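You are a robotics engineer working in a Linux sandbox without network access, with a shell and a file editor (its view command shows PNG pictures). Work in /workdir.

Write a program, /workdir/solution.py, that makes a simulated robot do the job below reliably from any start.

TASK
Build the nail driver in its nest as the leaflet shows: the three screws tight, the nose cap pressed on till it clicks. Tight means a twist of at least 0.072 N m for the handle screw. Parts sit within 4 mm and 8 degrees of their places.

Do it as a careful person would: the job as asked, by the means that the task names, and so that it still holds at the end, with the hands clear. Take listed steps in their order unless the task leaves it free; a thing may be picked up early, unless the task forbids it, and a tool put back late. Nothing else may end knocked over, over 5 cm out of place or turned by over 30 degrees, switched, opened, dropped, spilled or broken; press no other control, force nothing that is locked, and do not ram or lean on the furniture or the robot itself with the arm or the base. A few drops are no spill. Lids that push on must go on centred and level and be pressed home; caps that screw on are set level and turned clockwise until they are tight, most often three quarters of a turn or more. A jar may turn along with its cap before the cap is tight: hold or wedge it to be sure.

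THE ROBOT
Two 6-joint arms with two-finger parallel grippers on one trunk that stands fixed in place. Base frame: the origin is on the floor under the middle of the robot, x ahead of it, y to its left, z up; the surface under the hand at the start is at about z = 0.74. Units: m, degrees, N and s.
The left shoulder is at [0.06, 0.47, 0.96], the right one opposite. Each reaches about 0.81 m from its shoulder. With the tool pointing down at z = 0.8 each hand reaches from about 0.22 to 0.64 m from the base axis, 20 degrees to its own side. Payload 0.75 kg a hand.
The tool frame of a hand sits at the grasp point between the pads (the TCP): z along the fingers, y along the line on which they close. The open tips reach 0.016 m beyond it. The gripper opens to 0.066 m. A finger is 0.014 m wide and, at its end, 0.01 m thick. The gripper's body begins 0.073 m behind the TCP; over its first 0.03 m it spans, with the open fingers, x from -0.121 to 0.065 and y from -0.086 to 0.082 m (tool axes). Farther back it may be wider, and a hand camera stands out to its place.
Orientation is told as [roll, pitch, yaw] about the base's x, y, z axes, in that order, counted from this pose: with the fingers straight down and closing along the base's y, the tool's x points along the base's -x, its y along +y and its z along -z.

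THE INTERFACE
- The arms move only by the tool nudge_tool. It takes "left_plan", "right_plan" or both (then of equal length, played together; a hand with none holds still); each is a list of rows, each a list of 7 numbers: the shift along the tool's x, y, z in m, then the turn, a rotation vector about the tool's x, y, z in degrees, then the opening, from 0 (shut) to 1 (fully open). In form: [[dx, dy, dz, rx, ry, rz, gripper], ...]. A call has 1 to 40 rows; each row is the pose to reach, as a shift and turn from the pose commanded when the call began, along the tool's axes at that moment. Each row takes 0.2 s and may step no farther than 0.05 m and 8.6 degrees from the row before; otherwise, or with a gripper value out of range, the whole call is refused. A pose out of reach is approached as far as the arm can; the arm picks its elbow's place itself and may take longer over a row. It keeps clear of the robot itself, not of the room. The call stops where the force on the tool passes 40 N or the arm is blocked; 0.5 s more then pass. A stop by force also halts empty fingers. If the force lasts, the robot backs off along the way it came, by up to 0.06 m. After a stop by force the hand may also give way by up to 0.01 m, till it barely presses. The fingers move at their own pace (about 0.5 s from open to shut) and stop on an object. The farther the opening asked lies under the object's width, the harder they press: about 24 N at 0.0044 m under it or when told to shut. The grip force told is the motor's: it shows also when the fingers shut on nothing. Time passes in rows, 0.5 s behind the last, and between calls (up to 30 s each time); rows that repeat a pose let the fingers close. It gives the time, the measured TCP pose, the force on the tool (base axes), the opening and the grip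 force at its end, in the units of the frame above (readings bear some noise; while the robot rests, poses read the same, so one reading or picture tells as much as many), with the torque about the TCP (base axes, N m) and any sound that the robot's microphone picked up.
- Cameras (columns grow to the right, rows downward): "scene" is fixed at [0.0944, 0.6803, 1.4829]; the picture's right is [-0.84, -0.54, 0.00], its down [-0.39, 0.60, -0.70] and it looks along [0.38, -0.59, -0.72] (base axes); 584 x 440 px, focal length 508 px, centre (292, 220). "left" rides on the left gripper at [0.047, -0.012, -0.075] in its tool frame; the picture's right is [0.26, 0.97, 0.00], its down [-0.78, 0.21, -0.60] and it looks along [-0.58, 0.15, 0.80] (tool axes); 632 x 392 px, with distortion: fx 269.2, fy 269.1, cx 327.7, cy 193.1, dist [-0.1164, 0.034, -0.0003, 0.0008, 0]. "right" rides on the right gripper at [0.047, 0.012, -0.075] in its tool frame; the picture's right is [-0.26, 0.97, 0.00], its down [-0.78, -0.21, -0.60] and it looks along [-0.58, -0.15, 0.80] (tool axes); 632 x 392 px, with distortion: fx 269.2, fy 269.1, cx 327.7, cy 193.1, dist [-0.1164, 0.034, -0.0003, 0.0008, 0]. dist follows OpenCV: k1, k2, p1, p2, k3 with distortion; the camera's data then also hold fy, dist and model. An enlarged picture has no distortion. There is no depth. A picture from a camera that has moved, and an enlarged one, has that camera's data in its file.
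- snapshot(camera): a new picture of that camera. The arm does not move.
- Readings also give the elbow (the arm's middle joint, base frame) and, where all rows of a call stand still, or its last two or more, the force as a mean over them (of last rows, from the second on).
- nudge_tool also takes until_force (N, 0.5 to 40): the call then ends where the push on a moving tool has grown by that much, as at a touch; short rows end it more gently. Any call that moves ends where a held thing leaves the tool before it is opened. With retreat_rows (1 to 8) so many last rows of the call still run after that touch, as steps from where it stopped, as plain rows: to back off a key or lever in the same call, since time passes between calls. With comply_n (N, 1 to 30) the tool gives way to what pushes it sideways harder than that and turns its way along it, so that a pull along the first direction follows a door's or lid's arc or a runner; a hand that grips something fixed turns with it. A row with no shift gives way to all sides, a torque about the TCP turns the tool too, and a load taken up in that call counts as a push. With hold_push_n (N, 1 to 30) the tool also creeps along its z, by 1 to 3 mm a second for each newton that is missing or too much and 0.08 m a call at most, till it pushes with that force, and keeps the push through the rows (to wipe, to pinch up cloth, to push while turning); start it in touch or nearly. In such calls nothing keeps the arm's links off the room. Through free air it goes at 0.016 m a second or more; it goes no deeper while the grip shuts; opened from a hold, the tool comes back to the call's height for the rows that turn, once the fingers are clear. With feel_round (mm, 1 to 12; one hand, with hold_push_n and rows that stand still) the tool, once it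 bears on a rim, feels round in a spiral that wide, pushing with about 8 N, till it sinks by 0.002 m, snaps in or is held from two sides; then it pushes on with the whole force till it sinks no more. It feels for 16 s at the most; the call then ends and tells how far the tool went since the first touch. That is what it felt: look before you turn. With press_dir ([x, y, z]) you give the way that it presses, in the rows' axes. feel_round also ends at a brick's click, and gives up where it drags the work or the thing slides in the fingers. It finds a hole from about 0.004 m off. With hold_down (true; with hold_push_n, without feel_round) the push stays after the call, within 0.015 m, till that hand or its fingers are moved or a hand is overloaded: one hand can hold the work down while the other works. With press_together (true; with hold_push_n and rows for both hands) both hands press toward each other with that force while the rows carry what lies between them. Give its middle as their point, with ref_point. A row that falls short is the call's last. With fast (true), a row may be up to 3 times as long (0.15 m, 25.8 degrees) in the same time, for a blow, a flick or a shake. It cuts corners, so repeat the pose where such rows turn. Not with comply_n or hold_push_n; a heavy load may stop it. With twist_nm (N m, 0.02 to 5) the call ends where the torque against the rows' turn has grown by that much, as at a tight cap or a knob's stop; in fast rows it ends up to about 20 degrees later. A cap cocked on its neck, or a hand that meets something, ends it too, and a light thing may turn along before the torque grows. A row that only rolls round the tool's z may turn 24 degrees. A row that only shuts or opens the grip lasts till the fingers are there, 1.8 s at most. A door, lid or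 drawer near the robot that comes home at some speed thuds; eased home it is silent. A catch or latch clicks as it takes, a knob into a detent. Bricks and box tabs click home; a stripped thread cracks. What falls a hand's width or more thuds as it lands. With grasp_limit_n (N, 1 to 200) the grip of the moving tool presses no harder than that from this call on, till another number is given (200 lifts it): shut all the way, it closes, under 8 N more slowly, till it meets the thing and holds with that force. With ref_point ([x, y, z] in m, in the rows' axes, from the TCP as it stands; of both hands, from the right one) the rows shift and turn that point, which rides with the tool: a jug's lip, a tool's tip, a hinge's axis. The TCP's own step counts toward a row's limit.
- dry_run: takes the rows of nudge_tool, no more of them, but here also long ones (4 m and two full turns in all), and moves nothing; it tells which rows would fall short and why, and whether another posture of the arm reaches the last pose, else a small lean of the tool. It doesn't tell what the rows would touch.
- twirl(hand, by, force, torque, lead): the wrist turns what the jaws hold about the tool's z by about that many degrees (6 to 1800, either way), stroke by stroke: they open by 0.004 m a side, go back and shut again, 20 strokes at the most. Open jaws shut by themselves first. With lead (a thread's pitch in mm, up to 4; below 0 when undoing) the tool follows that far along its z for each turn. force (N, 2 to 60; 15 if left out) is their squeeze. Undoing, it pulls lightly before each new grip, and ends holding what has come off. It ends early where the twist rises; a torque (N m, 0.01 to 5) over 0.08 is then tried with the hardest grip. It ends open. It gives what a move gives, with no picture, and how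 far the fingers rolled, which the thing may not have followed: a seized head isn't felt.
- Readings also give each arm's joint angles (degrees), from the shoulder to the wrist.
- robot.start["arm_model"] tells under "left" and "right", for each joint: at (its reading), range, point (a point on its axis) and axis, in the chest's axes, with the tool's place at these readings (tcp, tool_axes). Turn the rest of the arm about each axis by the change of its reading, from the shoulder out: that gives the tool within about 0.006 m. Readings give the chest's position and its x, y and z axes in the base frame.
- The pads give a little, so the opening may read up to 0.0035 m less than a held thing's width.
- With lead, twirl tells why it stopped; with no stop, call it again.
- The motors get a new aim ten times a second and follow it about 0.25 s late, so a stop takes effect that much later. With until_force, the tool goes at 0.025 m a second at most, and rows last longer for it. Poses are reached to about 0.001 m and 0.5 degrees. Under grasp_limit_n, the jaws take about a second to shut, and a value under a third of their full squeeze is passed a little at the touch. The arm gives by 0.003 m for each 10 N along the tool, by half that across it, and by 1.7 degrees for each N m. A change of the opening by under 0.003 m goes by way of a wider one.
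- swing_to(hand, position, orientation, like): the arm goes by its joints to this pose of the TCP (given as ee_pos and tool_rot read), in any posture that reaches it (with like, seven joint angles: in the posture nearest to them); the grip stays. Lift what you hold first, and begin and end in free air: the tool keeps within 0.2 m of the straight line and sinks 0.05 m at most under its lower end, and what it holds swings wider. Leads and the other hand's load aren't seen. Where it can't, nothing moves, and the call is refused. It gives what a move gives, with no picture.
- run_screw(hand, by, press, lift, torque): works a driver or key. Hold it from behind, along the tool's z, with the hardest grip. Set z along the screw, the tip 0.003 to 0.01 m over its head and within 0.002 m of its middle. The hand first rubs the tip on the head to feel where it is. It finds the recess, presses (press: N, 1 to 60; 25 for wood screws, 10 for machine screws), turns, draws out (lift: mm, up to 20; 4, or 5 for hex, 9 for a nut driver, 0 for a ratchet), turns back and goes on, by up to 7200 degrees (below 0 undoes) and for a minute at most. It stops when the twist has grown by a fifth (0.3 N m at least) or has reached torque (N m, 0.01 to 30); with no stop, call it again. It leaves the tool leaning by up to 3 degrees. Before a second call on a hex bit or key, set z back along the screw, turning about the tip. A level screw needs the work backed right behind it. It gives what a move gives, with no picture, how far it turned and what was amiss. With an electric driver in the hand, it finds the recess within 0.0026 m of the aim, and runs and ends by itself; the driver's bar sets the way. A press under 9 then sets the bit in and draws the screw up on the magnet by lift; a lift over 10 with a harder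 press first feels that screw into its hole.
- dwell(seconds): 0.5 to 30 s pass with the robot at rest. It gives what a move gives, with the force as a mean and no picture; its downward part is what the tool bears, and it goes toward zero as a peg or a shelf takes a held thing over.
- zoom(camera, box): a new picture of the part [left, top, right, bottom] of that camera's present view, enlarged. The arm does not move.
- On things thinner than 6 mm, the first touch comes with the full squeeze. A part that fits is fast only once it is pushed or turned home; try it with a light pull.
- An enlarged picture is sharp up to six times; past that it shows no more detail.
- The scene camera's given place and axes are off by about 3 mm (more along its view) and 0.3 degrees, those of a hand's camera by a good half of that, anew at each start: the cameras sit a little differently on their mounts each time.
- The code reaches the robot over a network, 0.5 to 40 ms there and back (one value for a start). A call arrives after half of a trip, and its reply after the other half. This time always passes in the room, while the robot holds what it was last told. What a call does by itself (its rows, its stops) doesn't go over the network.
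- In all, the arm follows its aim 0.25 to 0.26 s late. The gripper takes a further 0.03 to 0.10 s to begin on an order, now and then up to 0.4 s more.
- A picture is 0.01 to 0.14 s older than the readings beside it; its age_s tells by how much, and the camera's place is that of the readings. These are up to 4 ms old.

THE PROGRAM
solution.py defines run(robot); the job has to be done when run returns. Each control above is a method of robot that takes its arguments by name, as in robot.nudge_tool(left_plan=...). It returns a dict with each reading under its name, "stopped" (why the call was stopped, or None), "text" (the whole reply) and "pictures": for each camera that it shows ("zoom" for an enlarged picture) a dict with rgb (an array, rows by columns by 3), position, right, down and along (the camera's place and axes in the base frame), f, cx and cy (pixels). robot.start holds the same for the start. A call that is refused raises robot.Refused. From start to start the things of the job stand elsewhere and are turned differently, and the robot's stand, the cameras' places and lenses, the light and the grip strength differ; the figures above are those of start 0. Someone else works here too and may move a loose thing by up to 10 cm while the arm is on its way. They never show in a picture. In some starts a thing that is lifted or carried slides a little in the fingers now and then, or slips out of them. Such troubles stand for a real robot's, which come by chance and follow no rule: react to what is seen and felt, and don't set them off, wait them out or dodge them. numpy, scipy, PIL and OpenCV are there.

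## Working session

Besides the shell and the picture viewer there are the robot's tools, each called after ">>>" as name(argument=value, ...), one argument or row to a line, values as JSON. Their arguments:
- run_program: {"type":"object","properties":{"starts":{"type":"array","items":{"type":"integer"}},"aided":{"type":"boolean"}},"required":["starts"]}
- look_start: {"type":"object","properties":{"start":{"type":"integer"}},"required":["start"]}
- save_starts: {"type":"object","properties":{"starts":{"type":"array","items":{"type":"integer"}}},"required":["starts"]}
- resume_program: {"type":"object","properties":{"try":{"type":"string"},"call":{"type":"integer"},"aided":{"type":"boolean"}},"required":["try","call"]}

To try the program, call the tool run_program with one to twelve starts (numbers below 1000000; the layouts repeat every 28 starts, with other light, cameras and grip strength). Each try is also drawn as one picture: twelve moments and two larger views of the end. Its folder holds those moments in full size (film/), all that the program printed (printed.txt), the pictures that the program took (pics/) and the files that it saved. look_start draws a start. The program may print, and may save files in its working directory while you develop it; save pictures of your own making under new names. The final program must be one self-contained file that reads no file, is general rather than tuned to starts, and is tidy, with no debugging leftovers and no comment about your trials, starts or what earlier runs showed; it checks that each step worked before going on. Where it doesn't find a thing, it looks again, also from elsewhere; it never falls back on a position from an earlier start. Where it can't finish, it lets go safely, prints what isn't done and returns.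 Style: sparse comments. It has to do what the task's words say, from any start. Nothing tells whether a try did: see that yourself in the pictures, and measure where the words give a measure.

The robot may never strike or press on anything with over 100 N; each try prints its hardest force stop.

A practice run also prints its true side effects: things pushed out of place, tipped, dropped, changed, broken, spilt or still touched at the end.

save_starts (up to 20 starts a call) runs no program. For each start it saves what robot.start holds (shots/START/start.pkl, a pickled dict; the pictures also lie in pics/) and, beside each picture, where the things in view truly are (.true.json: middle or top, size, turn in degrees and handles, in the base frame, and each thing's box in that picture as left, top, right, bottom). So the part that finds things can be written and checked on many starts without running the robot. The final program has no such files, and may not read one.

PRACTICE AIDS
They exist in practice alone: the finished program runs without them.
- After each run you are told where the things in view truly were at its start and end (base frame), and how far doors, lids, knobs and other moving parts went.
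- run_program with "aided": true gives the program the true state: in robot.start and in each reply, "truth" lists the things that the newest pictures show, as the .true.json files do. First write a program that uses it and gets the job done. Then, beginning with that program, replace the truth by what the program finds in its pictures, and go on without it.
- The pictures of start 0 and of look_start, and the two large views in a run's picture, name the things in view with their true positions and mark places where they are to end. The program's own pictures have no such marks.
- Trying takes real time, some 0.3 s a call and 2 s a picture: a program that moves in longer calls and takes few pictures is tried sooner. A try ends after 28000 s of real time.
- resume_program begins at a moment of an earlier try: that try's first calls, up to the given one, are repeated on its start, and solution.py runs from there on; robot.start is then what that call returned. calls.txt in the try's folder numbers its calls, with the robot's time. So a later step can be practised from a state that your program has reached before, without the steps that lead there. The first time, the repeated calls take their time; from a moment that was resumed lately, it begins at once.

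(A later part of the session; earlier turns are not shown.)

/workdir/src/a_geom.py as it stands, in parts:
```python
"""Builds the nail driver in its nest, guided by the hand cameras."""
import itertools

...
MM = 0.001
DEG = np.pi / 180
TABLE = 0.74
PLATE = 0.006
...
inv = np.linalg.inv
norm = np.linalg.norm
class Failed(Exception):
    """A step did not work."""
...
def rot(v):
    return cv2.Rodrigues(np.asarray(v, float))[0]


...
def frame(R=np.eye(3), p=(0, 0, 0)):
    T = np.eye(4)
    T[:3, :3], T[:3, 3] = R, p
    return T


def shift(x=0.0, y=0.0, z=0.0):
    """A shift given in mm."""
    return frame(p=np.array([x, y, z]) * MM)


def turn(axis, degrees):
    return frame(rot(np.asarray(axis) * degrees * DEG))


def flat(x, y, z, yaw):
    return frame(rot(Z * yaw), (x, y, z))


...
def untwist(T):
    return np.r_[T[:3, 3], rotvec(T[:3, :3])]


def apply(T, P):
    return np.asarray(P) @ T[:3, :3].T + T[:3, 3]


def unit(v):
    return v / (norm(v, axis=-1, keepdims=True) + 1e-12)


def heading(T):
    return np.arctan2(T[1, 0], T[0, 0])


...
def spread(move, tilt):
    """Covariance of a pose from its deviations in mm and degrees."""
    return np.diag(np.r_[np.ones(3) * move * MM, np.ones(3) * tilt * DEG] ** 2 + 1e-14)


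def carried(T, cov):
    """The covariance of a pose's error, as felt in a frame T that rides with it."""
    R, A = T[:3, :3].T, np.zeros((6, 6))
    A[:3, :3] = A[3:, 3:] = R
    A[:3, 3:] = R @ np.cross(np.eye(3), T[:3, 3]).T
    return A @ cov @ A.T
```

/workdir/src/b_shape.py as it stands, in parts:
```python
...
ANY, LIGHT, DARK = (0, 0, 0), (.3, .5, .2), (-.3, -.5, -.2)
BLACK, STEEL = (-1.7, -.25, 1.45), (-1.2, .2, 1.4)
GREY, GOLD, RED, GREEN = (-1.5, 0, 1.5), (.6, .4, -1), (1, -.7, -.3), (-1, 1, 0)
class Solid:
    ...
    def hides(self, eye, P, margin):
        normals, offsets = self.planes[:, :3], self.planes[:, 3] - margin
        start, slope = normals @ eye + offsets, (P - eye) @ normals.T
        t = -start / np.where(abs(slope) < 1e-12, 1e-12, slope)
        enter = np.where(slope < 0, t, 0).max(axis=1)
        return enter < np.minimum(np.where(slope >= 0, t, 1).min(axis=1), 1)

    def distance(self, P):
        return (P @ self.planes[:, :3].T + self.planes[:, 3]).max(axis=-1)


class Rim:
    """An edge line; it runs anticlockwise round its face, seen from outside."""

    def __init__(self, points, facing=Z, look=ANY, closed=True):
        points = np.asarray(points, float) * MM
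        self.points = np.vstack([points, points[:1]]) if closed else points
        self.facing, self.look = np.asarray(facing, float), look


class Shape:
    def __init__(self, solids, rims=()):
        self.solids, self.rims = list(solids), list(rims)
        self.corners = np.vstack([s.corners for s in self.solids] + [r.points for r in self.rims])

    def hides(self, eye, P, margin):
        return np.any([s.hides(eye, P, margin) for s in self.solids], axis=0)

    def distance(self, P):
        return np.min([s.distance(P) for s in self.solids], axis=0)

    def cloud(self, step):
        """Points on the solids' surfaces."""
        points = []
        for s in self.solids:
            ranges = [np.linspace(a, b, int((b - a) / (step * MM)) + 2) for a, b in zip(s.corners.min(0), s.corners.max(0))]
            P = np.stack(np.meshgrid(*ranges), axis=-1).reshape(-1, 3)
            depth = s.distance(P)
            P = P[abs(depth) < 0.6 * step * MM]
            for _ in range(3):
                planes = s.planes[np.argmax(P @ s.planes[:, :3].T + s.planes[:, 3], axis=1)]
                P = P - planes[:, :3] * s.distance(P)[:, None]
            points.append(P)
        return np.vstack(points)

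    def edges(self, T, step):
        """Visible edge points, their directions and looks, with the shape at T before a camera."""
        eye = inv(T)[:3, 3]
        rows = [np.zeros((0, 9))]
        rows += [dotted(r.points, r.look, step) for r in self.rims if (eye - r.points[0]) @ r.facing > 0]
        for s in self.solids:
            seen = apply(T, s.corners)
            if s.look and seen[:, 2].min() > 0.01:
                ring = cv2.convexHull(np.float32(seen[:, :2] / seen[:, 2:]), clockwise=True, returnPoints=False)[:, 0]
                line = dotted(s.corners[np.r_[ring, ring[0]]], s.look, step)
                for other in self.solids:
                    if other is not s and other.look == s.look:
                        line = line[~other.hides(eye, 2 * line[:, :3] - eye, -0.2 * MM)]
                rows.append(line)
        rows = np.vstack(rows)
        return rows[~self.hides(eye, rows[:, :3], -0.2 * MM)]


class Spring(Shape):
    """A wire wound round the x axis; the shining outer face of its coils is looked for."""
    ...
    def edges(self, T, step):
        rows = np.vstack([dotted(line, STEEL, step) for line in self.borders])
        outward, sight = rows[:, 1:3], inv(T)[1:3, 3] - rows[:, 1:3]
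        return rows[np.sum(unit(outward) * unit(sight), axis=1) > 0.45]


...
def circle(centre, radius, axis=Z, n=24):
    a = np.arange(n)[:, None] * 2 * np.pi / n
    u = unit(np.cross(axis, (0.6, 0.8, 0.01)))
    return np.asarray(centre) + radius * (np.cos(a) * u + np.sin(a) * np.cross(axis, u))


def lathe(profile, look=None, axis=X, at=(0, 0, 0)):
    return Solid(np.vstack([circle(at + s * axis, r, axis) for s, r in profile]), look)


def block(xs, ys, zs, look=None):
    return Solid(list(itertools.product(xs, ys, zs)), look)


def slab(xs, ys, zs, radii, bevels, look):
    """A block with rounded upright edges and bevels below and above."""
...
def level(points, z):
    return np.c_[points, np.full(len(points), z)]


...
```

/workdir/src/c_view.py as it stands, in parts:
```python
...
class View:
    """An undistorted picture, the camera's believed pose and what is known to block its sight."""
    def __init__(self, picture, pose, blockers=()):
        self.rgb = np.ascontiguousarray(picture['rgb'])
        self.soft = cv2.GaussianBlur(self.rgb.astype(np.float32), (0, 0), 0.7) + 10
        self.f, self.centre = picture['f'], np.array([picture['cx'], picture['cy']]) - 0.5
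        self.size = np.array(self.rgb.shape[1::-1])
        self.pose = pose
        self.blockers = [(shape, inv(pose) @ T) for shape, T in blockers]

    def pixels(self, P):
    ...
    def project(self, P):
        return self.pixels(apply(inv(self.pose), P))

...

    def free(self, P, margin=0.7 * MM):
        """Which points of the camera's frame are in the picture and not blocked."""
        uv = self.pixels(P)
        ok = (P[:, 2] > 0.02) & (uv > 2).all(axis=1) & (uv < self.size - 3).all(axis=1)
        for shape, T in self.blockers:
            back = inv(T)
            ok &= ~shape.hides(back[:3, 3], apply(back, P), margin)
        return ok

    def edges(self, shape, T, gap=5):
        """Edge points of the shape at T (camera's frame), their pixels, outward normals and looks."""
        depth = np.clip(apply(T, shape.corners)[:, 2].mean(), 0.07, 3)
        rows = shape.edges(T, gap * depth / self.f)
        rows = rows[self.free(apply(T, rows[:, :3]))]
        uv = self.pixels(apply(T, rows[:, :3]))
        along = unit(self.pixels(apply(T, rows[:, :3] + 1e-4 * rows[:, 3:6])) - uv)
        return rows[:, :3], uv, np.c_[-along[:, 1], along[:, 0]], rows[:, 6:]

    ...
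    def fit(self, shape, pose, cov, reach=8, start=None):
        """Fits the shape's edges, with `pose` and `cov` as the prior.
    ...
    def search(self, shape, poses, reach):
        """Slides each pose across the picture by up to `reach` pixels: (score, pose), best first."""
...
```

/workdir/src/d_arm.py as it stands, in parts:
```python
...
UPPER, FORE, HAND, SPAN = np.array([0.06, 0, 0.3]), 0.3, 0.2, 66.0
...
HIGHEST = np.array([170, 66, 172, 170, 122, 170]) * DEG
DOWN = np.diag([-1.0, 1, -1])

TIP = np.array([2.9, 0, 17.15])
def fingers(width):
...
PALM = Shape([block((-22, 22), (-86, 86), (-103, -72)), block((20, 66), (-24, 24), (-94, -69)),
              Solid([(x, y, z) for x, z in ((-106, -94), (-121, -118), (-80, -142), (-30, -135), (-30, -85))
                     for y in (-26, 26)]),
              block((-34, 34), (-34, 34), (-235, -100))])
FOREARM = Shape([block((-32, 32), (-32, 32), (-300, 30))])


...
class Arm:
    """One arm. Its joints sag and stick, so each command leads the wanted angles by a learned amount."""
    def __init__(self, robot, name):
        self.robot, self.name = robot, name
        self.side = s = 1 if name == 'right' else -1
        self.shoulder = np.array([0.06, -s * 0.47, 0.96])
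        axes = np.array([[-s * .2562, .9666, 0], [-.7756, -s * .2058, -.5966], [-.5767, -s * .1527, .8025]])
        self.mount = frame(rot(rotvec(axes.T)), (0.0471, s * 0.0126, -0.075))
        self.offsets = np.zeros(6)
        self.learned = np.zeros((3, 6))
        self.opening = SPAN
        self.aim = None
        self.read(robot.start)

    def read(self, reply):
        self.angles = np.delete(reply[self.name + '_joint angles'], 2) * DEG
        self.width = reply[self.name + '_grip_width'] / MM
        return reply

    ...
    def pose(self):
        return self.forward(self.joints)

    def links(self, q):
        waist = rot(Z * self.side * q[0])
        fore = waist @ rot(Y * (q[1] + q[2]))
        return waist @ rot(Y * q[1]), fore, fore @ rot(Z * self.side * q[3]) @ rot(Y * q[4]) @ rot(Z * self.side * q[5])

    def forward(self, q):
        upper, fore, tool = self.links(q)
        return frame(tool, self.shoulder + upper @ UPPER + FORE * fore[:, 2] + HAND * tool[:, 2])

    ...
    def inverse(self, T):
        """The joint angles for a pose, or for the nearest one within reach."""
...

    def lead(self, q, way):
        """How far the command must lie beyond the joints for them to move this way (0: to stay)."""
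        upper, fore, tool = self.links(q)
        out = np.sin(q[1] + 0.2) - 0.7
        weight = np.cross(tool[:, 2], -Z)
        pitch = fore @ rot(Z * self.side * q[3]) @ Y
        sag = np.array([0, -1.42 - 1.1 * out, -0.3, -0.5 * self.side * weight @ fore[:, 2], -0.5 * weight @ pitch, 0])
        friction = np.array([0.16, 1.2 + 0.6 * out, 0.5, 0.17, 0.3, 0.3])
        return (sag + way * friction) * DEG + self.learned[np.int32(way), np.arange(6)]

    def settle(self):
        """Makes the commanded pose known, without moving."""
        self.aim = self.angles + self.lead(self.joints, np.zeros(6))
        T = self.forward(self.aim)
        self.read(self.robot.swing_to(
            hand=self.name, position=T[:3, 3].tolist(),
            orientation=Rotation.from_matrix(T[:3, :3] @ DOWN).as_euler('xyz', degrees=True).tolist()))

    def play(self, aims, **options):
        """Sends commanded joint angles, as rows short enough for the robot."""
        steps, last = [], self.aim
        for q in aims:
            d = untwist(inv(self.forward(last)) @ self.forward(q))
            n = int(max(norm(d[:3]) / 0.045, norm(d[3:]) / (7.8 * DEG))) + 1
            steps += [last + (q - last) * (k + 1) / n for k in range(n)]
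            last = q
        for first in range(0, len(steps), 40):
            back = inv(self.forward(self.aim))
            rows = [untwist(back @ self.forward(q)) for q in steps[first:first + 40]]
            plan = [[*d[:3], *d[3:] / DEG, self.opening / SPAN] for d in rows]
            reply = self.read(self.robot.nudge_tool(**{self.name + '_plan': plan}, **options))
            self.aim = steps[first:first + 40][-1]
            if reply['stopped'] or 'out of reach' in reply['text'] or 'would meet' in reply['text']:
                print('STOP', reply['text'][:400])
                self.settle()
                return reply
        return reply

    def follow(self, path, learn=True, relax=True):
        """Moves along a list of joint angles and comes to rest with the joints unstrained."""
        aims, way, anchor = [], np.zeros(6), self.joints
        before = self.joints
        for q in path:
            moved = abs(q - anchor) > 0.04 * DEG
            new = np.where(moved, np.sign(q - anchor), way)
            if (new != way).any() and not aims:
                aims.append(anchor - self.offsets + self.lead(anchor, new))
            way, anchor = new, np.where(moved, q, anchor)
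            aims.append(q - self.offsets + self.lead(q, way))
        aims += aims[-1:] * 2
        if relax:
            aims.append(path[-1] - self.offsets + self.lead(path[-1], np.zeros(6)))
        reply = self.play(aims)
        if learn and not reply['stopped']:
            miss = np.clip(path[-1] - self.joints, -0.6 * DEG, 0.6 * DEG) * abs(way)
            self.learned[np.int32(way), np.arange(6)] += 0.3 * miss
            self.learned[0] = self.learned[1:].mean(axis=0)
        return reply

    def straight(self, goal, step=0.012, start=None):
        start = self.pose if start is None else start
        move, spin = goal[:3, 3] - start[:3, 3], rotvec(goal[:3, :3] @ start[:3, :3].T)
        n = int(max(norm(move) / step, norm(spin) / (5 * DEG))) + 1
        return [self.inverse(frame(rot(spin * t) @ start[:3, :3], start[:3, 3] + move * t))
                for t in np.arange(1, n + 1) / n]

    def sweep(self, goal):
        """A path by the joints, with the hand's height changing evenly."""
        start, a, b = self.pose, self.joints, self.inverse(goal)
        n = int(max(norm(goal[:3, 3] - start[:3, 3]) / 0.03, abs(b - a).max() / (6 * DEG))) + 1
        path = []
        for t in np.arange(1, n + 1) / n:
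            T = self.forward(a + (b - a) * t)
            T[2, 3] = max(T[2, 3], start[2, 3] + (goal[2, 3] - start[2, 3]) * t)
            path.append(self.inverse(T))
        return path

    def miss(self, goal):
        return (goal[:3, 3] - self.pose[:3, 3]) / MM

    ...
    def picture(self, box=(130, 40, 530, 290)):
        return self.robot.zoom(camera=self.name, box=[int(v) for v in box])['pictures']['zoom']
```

View /tmp/m.png

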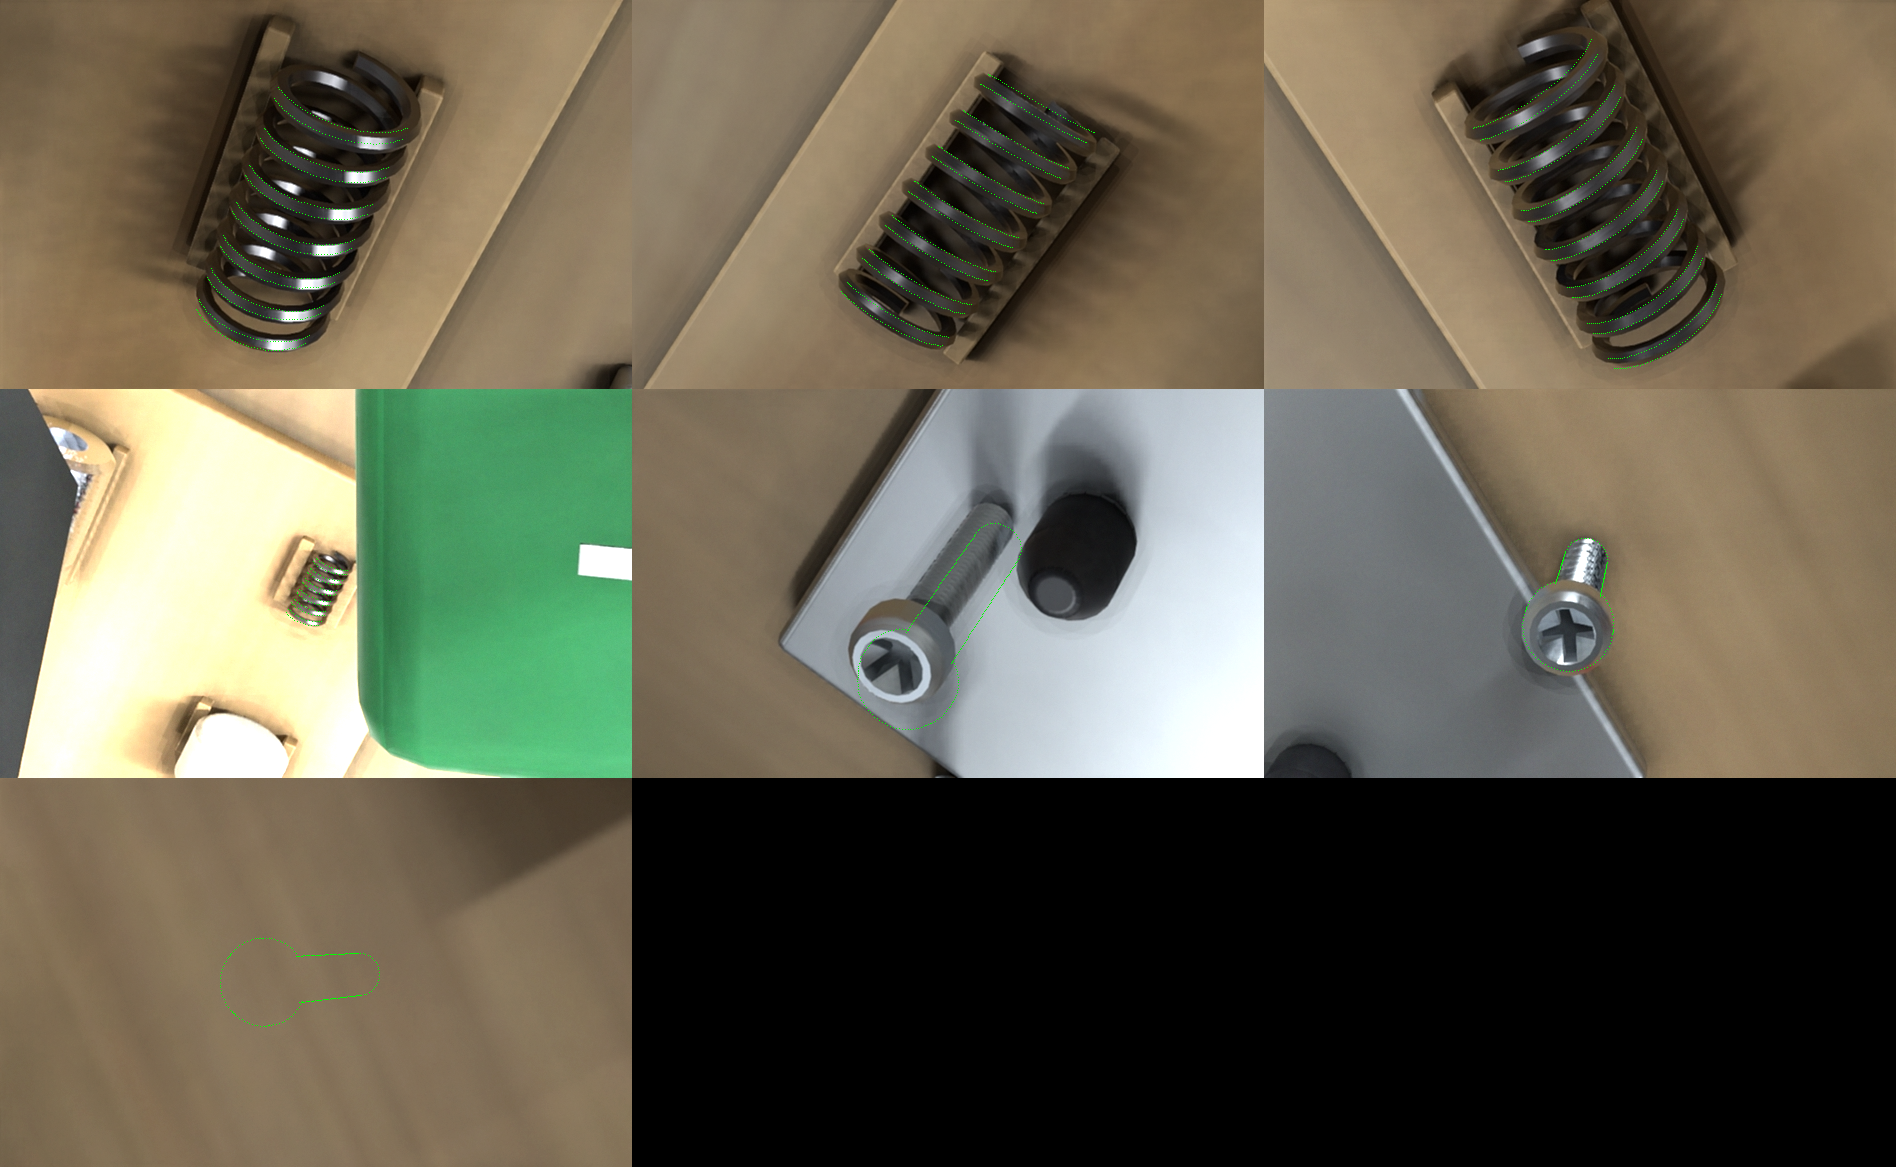

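```bash
cd /workdir
python3 - <<'E'
s=open('/workdir/src/b_shape.py').read()
a=s.index('    def distance(self, P):\n        return np.min');b=s.index('    def edges(self, T, step):')
s=s[:a]+'''    def cloud(self, step):
        """Points on the solids' surfaces, about `step` mm apart."""
        return np.vstack([s.cloud(step * MM) for s in self.solids])

'''+s[b:]
a=s.index('    def distance(self, P):');b=s.index('class Rim:')
s=s[:a]+'''    def cloud(self, step):
        points = [self.corners]
        for a, b, c in self.corners[ConvexHull(self.corners).simplices]:
            n = int(max(norm(b - a), norm(c - a), norm(c - b)) / step) + 1
            u, v = np.array(np.triu_indices(n + 1))[..., None] / n
            points.append(a + u * (b - a) + (1 - v) * (c - a))
        points = np.vstack(points)
        return points[np.unique(np.round(points / (0.7 * step)), axis=0, return_index=True)[1]]

    def top(self, T, xy):
        """The height of the body at T over these places; 0 beside it."""
        normals = self.planes[:, :3] @ T[:3, :3].T
        rise = np.where(abs(normals[:, 2]) < 1e-6, 1e-6, normals[:, 2])
        z = (normals @ T[:3, 3] - self.planes[:, 3] - xy @ normals[:, :2].T) / rise
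        upper = z[..., rise > 0].min(axis=-1)
        return upper * (upper >= z[..., rise < 0].max(axis=-1))


'''+s[b:]
s=s.replace('''    def __init__(self, solids, rims=()):
        self.solids, self.rims = list(solids), list(rims)
        self.corners = np.vstack([s.corners for s in self.solids] + [r.points for r in self.rims])
''','''    def __init__(self, solids, rims=(), hollows=()):
        self.solids, self.rims, self.hollows = list(solids), list(rims), list(hollows)
        self.corners = np.vstack([s.corners for s in self.solids])
        self.middle = (self.corners.min(axis=0) + self.corners.max(axis=0)) / 2
''')
open('/workdir/src/b_shape.py','w').write(s)

s=open('/workdir/src/c_view.py').read()
s+='''
    def track(self, shape, pose, cov, reach, turns=(0,)):
        """Finds the shape within `reach` mm of a pose, turned about the upright by one of `turns`."""
        middle = apply(pose, shape.middle)
        pixels = reach * MM * self.f / max(apply(inv(self.pose), middle)[2], 0.05)
        poses = [frame(p=middle) @ turn(Z, a) @ frame(p=-middle) @ pose for a in turns]
        return self.fit(shape, pose, cov, max(6, pixels / 8), self.search(shape, poses, pixels)[0][1])
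'''
open('/workdir/src/c_view.py','w').write(s)

s=open('/workdir/src/d_arm.py').read()
a=s.index('    def lead(self');b=s.index('    def settle(')
s=s[:a]+'''    def lead(self, q, way, force=np.zeros(3)):
        """How far the command must lie beyond the joints to move them this way (0: to stay) against a force."""
        upper, fore, tool = self.links(q)
        axes = np.array([self.side * Z, upper[:, 1], upper[:, 1], self.side * fore[:, 2],
                         fore @ rot(Z * self.side * q[3]) @ Y, self.side * tool[:, 2]])
        levers = HAND * tool[:, 2] + np.outer([1, 1, 1, 0, 0, 0], FORE * fore[:, 2])
        levers[:2] += upper @ UPPER
        torque = np.sum(axes * np.cross(levers, force + self.load * Z), axis=1)
        out = np.sin(q[1] + 0.2) - 0.7
        sag = np.r_[0, -1.42 - 1.1 * out, -0.25, 0.5 * axes[3:] @ np.cross(tool[:, 2], Z)]
        friction = np.array([0.16, 1.2 + 0.6 * out, 0.5, 0.17, 0.3, 0.3])
        return (sag + way * friction + GIVE * torque) * DEG + self.learned[np.int32(way), np.arange(6)]

'''+s[b:]
a=s.index('    def follow(');b=s.index('    def straight(')
s=s[:a]+'''    def follow(self, path, force=None, free=True):
        """Moves along a list of joint angles, ends with a push if asked, and rests with the joints unstrained."""
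        aims, way, anchor = [], np.zeros(6), self.joints
        for q in path:
            moved = abs(q - anchor) > NOTICED
            way = np.where(moved, np.sign(q - anchor), way)
            if not aims:
                aims.append(anchor + self.lead(anchor, way))
            anchor = np.where(moved, q, anchor)
            aims.append(q + self.lead(q, way))
        if force is not None:
            aims += [q + self.lead(q, way, force * t) for t in (0.5, 1)]
        aims += aims[-1:] * 2 + [q + self.lead(q, np.zeros(6))]
        reply = self.play(np.array(aims) - self.offsets)
        if free and not reply['stopped']:
            miss = np.clip(q - self.joints, -0.5 * DEG, 0.5 * DEG) * abs(way)
            self.learned[np.int32(way), np.arange(6)] += 0.25 * miss
            self.learned[0] = self.learned[1:].mean(axis=0)
        return reply

'''+s[b:]
a=s.index('    def sweep(');b=s.index('    def miss(')
s=s[:a]+'''    def sweep(self, goal, start=None):
        """A path by the joints, with the hand's height changing evenly."""
        start = self.pose if start is None else start
        a, b = self.inverse(start), self.inverse(goal)
        n = int(max(norm(goal[:3, 3] - start[:3, 3]) / 0.03, abs(b - a).max() / (6 * DEG))) + 1
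        path = []
        for t in np.arange(1, n + 1) / n:
            T = self.forward(a + (b - a) * t)
            T[2, 3] = max(T[2, 3], start[2, 3] + (goal[2, 3] - start[2, 3]) * t)
            path.append(self.inverse(T))
        return path

'''+s[b:]
s=s.replace("DOWN = np.diag","GIVE = np.array([0.2, 0.4, 0.22, 1.4, 0.6, 3.3])\nNOTICED = np.array([0.05, 0.06, 0.1, 0.15, 0.12, 0.25]) * DEG\nDOWN = np.diag")
s=s.replace("        self.opening = SPAN\n","        self.opening, self.load = SPAN, 0.0\n        self.held = self.hold = None\n")
s=s.replace('''FOREARM = Shape([block((-32, 32), (-32, 32), (-300, 30))])
''','''FINGER_POINTS = np.vstack([s.cloud(step * MM) for s, step in zip(fingers(0).solids, (2, 6, 2, 6))])
PALM_POINTS = PALM.cloud(12)
FOREARM_POINTS = Shape([block((-30, 30), (-30, 30), (-200, 30))]).cloud(15)
''')
s=s.replace('''                print('STOP', reply['text'][:400])
                self.settle()
                return reply
''','''                print('STOP', reply['stopped'], reply['text'][-400:])
                self.settle()
                return reply
''')
open('/workdir/src/d_arm.py','w').write(s)
E
cat > src/e_parts.py <<'E'

# ---------------------------------------------------------------- the things
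# The nest's frame: x from the handle's rear to its nose, z up from the plate, the grip toward -y.

HALF = 17
HOLES = [(9.3, -6), (132.1, -28), (25.3, -93.8)]
PEGS = [(9.3, 10), (117, -28)]
PINS = [(-5.4, 0), (30, 25.4), (120, 25.4), (155.4, 14.5), (155.4, -14.5), (85, -25.4), (3.6, -86), (46.4, -86)]
POCKETS = [(41.1, 61.8), (66, 74.7), (79, 105.7), (109.8, 132.1), (136.3, 143)]
NEST = Shape([block((-17, 202.7), (-121.9, 36.1), (-1.2, -0.9), GREY), block((186.5, 199), (-15.5, 15.5), (0, 13))]
             + [lathe([(0, 4.8), (7, 4.8), (11.3, 2.9)], DARK, Z, (x, y, 0)) for x, y in PINS])
BOARD = Shape([block((-120, 120), (-56, 56), (0, 8), GOLD)]
              + [block((x - 5, x + 5), (14, 41), (8, 18)) for x in (-100, -24)]
              + [block((x - a, x + a), (y - b, y + b), (8, 11)) for x, y, a, b in (
                  (-83, -32, 22, 10), (-4, -32, 18, 10), (51, -32, 7, 11), (96, -32, 8, 7), (87, 27.5, 17, 11))])


def shell(bevels):
    return [slab(xs, ys, (0, HALF), radii, bevels, RED) for xs, ys, radii in (
        ((0, 149.7), (-19.9, 19.9), (5.5, 4.5, 4.5, 5.5)), ((9, 41), (-104.7, 0), (7.3, 7.3, 0, 0)),
        ((109.7, 140.7), (-36.8, 0), (6.2, 6.2, 0, 0)))]


def pegged_half():
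    sides = [[(18.2, 0), (18.2, 11.2), (32.9, 11.2), (32.9, 9.2), (41.1, 9.2)]]
    sides += [[(a, 9.2), (a, 16.8), (b, 16.8), (b, 9.2)] for a, b in POCKETS]
    lines = [np.array(line)[::-s] * (1, s) for line in sides for s in (1, -1)]
    slot = np.array([(41, 10.4), (37.9, 10.4), (37.9, 16.8), (29.1, 16.8), (29.1, 4.8), (12, 4.8)])
    lines.append(np.vstack([slot, slot[::-1] * (1, -1)]) + (0, -39.9))
    lines.append([(12.2, -83.6), (37.9, -83.6), (37.9, -59.9), (12.2, -59.9), (12.2, -83.6)])
    rims = [Rim(level(line, HALF), look=DARK, closed=False) for line in lines]
    rims += [Rim(circle((*at, HALF), 2.7), look=DARK) for at in HOLES]
    pegs = [lathe([(HALF, 2.4), (HALF + 5, 2)], None, Z, (*at, 0)) for at in PEGS]
    return Shape(shell((3, 0)) + pegs, rims, [block(xs, (-16.8, 16.8), (0, 7)) for xs in POCKETS])


def rod(look, *steps):
    """A turned part from (start, end, radius) steps."""
    return Shape([lathe([(a, r - 0.7), (a + 0.7, r), (b - 0.7, r), (b, r - 0.7)], look) for a, b, r in steps])


Grasp = namedtuple('Grasp', 'pose width cost')


def pinches(at, across, width, depth, cost=0.0, leans=range(-45, 46, 5)):
    """Grasps round a point, with the fingers' lowest corner `depth` mm below it."""
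    grasps = []
    for y, lean in itertools.product((across, -across), leans):
        R = rot(y * lean * DEG) @ np.c_[np.cross(Z, y), y, -Z]
        slope = -R[2, 0]
        along = np.clip(7 * slope, -3.5, 3.5)
        p = at - R @ (TIP + along * X) - Z * (depth - slope * (5 * np.sign(slope) - along))
        grasps.append(Grasp(frame(R, p * MM), width, cost))
    return grasps


class Thing:
    """Something on the table; its pose is None while unknown."""

    def __init__(self, name, shape):
        self.name, self.shape, self.pose = name, shape, None
        self.relief = None, []

    @property
    def middle(self):
        return apply(self.pose, self.shape.middle)


class Part(Thing):
    """A loose part. It belongs at `home`, enters its seat `entry` mm above it and may fall the last `drop` mm.

    It looks alike when turned about `axis`, if it has one.
    """

    def __init__(self, name, shape, home, grasps, entry, drop=1.0, axis=None, weight=0.0, cradle=None):
        super().__init__(name, shape)
        self.home, self.grasps, self.entry, self.drop = shift(*home), grasps, entry, drop
        self.axis, self.weight, self.cradle = axis, weight, cradle
        self.spins = np.array([np.eye(4)] if axis is None else [turn(axis, a) for a in range(0, 360, 5)])
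        self.points = shape.cloud(6)
        self.fitted = False


def make_parts():
    def half(name, shape, z, entry):
        grasps = pinches((58, 0, HALF), Y, 40, 10) + pinches((70, 0, HALF), Y, 40, 10, 0.1)
        grasps += pinches((98, 0, HALF), Y, 40, 10, 0.8) + pinches((25, -66, HALF), X, 32, 10, 0.8)
        grasps += pinches((125, -8.5, HALF), Y, 57, 10, 3) + pinches((25, -98, HALF), X, 32, 10, 3)
        return Part(name, shape, (0, 0, z), grasps, entry, weight=0.7)

    def turned(name, shape, home, width, holds, entry, drop, cradle, weight=0.0):
        grasps = sum((pinches((x, 0, 0), Y, width, depth, cost) for x, depth, cost in holds), [])
        return Part(name, shape, (*home, HALF), grasps, entry, drop, X, weight, shift(*cradle))

    drilled = Shape(shell((0, 3)), [Rim(circle((*at, HALF), 3.1), look=DARK) for at in HOLES])
    buffer = Shape([lathe([(-7, 9.8), (-5.8, 11), (5.8, 11), (7, 9.8)], GREY)])
    button = Shape([slab((-12, -5.5), (-15.7, 15.7), (-7, 7), [0.8] * 4, (0.5, 0.5), BLACK),
                    slab((-8, 11.3), (-9.8, 9.8), (-7, 7), [0.8] * 4, (0.5, 0.5), BLACK)])
    screw = Shape([lathe([(-25, 2), (-24.5, 2.5), (0, 2.5)], ANY, Z), lathe([(0, 4.5), (2, 4.5), (4, 3.6)], ANY, Z)],
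                  [Rim(circle((0, 0, 4), 2.9))])
    return [
        half('pegged half', pegged_half(), 0, 9),
        turned('tube', rod(GREY, (-67.5, 24, 8.5), (-55.7, -50.1, 12.9), (0, 67.5, 6.8)), (192.5, 0), 17,
               [(-18, 5, 0), (-12, 5, 0.1), (0, 5, 0.5), (14, 5, 1)], 13, 2, (-37.5, 27.5, 22), 1.3),
        turned('buffer', buffer, (25.5, 0), 22, [(0, 2, 0)], 11, 6.5, (51, -32, 19)),
        turned('ram', rod(GOLD, (-26.5, 17.4, 8.75), (0, 26.5, 3.8)), (97, 0), 17.5,
               [(-4, 4.5, 0), (-4, 2.5, 0.3), (-9, 3, 0.6), (1, 3, 0.6)], 12, 6, (-78, -32, 17), 0.9),
        turned('ram spring', Spring(36.8, 8.8, 0.74, 7), (51.7, 0), 18,
               [(0, 4.5, 0), (0, 2.5, 0.3), (-4, 3, 0.5), (4, 3, 0.5)], 18, 6, (-4, -32, 17)),
        turned('button spring', Spring(16.3, 4.4, 0.5, 6), (21.3, -39.9), 9, [(0, 1, 0)], 4.5, 4, (96, -32, 12.5)),
        Part('button', button, (42.8, -39.9, HALF),
             pinches((5, 0, 7), Y, 20, 6) + pinches((3, 0, 7), Y, 20, 5, 0.2) + pinches((-9, 0, 7), Y, 32, 5, 0.6), 7, 2),
        half('drilled half', drilled, HALF, 5),
        *[Part('screw', screw, (0, 0, 0), pinches((0, 0, 2), Y, 9, 8, leans=range(-55, 56, 5)), 17, 10, Z) for _ in HOLES],
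        turned('cap', rod(GREY, (-17, 17, 11)), (258, 0), 22, [(4, 5, 0)], 0, 1, (87, 27.5, 19)),
    ]
E
sed -i 's/^import itertools/import itertools\nfrom collections import namedtuple/' src/a_geom.py
cat > src/f_bench.py <<'E'

# ---------------------------------------------------------------- the bench

MAP_CORNER, MAP_SIZE = np.array([0.0, -0.9]), np.array([1100, 1800])


def raised(T, mm, way=Z):
    return frame(p=way * mm * MM) @ T


def relief(thing):
    """The thing's heights on a grid of 1 mm: the grid's window, and the heights in it."""
    if thing.relief[0] is not thing.pose:
        corners = (apply(thing.pose, thing.shape.corners)[:, :2] - MAP_CORNER) / MM
        low = np.clip(np.int32(corners.min(axis=0)), 0, MAP_SIZE - 1)
        high = np.clip(np.int32(corners.max(axis=0)) + 2, 1, MAP_SIZE)
        window = slice(low[0], high[0]), slice(low[1], high[1])
        xy = np.moveaxis(np.mgrid[window], 0, -1) * MM + MAP_CORNER
        heights = np.max([s.top(thing.pose, xy) for s in thing.shape.solids], axis=0)
        for hollow in thing.shape.hollows:
            floor = hollow.top(thing.pose, xy)
            heights = np.where(floor > 0, floor, heights)
        thing.relief = thing.pose, (window, heights)
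    return thing.relief[1]


class Terrain:
    """How high things stand over the table, as they are and widened for safety."""

    def __init__(self, things):
        self.exact = np.full(MAP_SIZE, TABLE, np.float32)
        self.exact[:140, 680:1120] = 1.4
        for window, heights in (relief(t) for t in things if t.pose is not None):
            self.exact[window] = np.maximum(self.exact[window], heights)
        self.near, self.wide = (cv2.dilate(self.exact, np.ones((n, n), np.uint8)) for n in (3, 21))

    @staticmethod
    def at(heights, P):
        cells = np.clip(np.int32((P[..., :2] - MAP_CORNER) / MM + 0.5), 0, MAP_SIZE - 1)
        return heights[cells[..., 0], cells[..., 1]]

    def sunk(self, heights, T, points):
        """How many mm the points must rise to be clear."""
        P = apply(T, points)
        return (self.at(heights, P) - P[:, 2]).max() / MM

    def finger_lift(self, T, width, heights=None):
        points = FINGER_POINTS + np.sign(FINGER_POINTS[:, 1:2]) * Y * width / 2 * MM
        return self.sunk(self.near if heights is None else heights, T, points)

    def body_lift(self, arm, T):
        fore = frame(arm.links(arm.inverse(T))[1], T[:3, 3] - HAND * T[:3, 2])
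        return max(self.sunk(self.wide, T, PALM_POINTS) + 3, self.sunk(self.wide, fore, FOREARM_POINTS) + 10)

    def flight_lift(self, arm, T, floor=TABLE + 0.04):
        """How far the hand, with what it holds, must rise to move about freely."""
        lifts = [self.body_lift(arm, T) + 8, self.finger_lift(T, arm.opening if arm.held is None else arm.width, self.wide) + 12,
                 (floor - apply(T, TIP * MM)[2]) / MM + 8]
        if arm.held:
            lifts += [self.sunk(self.wide, T @ arm.hold, arm.held.points) + 12,
                      (floor - apply(T @ arm.hold, arm.held.points)[:, 2].min()) / MM + 4]
        return max(lifts)


class Bench:
    """Both arms and all that is known of the table."""

    def __init__(self, robot):
        self.robot = robot
        self.arms = self.left, self.right = Arm(robot, 'left'), Arm(robot, 'right')
        self.nest, self.board = Thing('nest', NEST), Thing('board', BOARD)
        self.parts = make_parts()
        self.things = [self.nest, self.board, *self.parts]
        self.sightings = []
        self.mounts = {arm: (arm.mount, spread([1.7, 1.7, 2.5], 0.17)) for arm in self.arms}
        self.active = None

    def part(self, name):
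        return next(t for t in self.things if t.name == name)

    def terrain(self, *without):
        return Terrain([t for t in self.things if t not in without])

    def travel(self, arm, goal):
        """Goes up, over and down to a pose, no higher than the way asks."""
        if self.active not in (None, arm):
            self.park(self.active)
        self.active = arm
        terrain, start = self.terrain(), arm.pose
        ups = np.maximum([terrain.flight_lift(arm, T) for T in (start, goal)], 0)
        for _ in range(12):
            a, b = raised(start, ups[0]), raised(goal, ups[1])
            path = arm.sweep(b, a)
            lifts = [terrain.flight_lift(arm, arm.forward(q)) for q in path]
            if max(lifts) < 2:
                break
            worst = arm.forward(path[np.argmax(lifts)])[2, 3] + max(lifts) * MM
            ups = np.maximum(ups, (worst - np.array([start[2, 3], goal[2, 3]])) / MM + 2)
        else:
            raise Failed('no free way for the %s arm' % arm.name)
        if ups[0] > 2:
            path = arm.straight(a, 0.025) + [arm.inverse(a)] + path
        if ups[1] > 2:
            path += path[-1:] * 2 + arm.straight(goal, 0.02, b)
        arm.follow(path)

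    def park(self, arm):
        self.active = arm
        self.travel(arm, frame(DOWN, (0.3, -arm.side * 0.5, 1.1)))
        self.active = None

    def view(self, arm, points=None, margin=20, subject=None):
        """A picture from a hand, enlarged round the points (with a margin in mm) if any are given."""
        camera = arm.pose @ arm.mount
        box = np.array([110, 10, 550, 283])
        if points is not None:
            P = apply(inv(camera), points)
            depth = max(np.median(P[:, 2]), 0.06)
            uv = P[:, :2] / np.maximum(P[:, 2:], 0.02)
            r2 = np.minimum(np.sum(uv ** 2, axis=1, keepdims=True), 2)
            uv = np.clip(269 * uv * (1 - 0.116 * r2 + 0.034 * r2 ** 2) + (328, 193), 0, (632, 392))
            share = ((np.ptp(uv, axis=0) + 2 * margin * MM * 269 / depth) / (632, 392)).max()
            half = np.array([316, 196]) * np.clip(max(share, 0.05 / depth), 0.17, 0.9)
            middle = np.clip((uv.min(axis=0) + uv.max(axis=0)) / 2, half, (632, 392) - half)
            box = np.r_[middle - half, middle + half]
        blockers = [(fingers(arm.width), arm.pose)]
        blockers += [(t.shape, t.pose) for t in self.things if t.pose is not None]
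        if arm.held:
            blockers.append((arm.held.shape, arm.pose @ arm.hold))
        return View(arm.picture(box), camera, blockers)

    def find_fingers(self, arm):
        """Corrects the camera's place on the hand by where it sees the fingers."""
        mount, cov = self.mounts[arm]
        view, shape = View(arm.picture((170, 70, 490, 268)), mount), fingers(arm.width)
        start = view.search(shape, [np.eye(4)], 40)[0][1]
        T, cov, share = view.fit(shape, np.eye(4), carried(inv(mount), cov), 8, start)
        if share > 0.6:
            arm.mount = inv(T) @ mount
            self.mounts[arm] = arm.mount, carried(arm.mount, cov)
        return share > 0.6

    def calibrate(self, arm, view, pose, cov):
        """Adds a sighting of the nest, and fits the joints' offsets and the nest's place to all of them."""
        def place(x):
            return flat(*x[12:14], TABLE + PLATE, x[14])

        def misses(x):
            out = [x[:12] / np.tile([1.5, 1, 1, 3, 2, 4], 2) / DEG]
            for arm, angles, seen, weight in self.sightings:
                offsets = x[:6] if arm is self.left else x[6:12]
                miss = weight @ untwist(inv(arm.forward(angles + offsets) @ arm.mount @ seen) @ place(x))
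                out.append(miss / (1 + miss @ miss / 30) ** 0.25)
            return np.concatenate(out)

        seen = inv(view.pose) @ pose
        self.sightings.append((arm, arm.angles, seen, inv(np.linalg.cholesky(2 * cov + carried(seen, spread(0.6, 0.12))))))
        start = np.r_[self.left.offsets, self.right.offsets, self.nest.pose[:2, 3], heading(self.nest.pose)]
        x = least_squares(misses, start, x_scale=0.01, ftol=1e-4).x
        self.left.offsets, self.right.offsets, self.nest.pose = x[:6], x[6:12], place(x)
E
python3 - <<'E'
s=open('/workdir/src/c_view.py').read()
s=s.replace('''    def free(self, P, margin=0.7 * MM):
        """Which points of the camera's frame are in the picture and not blocked."""
        uv = self.pixels(P)
        ok = (P[:, 2] > 0.02) & (uv > 2).all(axis=1) & (uv < self.size - 3).all(axis=1)
        for shape, T in self.blockers:
            back = inv(T)
            ok &= ~shape.hides(back[:3, 3], apply(back, P), margin)
        return ok
''','''    def free(self, P, subject=None):
        """Which points of the camera's frame are in the picture and not hidden by anything but the subject."""
        uv = self.pixels(P)
        ok = (P[:, 2] > 0.02) & (uv > 2).all(axis=1) & (uv < self.size - 3).all(axis=1)
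        for shape, back, low, high in self.blockers:
            behind = ok & (uv > low).all(axis=1) & (uv < high).all(axis=1)
            if shape is not subject and behind.any():
                nearer = P[behind] - 5 * MM * unit(P[behind])
                ok[behind] = ~shape.hides(back[:3, 3], apply(back, nearer), 0.7 * MM)
        return ok
''').replace("rows = rows[self.free(apply(T, rows[:, :3]))]","rows = rows[self.free(apply(T, rows[:, :3]), shape)]")
s=s.replace('''        self.blockers = [(shape, inv(pose) @ T) for shape, T in blockers]
''','''        self.blockers = []
        for shape, T in blockers:
            uv = self.project(apply(T, shape.corners))
            self.blockers.append((shape, inv(T) @ pose, uv.min(axis=0) - 5, uv.max(axis=0) + 5))
''')
open('/workdir/src/c_view.py','w').write(s)
E
python3 -c "
import time;t=time.time()
exec(open('/workdir/tools/dev.py').read());P=make_parts();print(time.time()-t,len(FINGER_POINTS),len(PALM_POINTS),len(FOREARM_POINTS),[(len(p.points),len(p.grasps)) for p in P])
for p in P: p.pose=flat(.4,0,.746,.3)@p.home
t=time.time();T=Terrain(P);print(time.time()-t);t=time.time();T=Terrain(P);print(time.time()-t)"
```

```text
2.963719367980957 3162 1257 458 [(1673, 228), (589, 152), (122, 38), (204, 152), (137, 152), (34, 38), (205, 114), (1707, 228), (48, 46), (48, 46), (48, 46), (194, 38)]
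1.6374866962432861
0.7467975616455078
```

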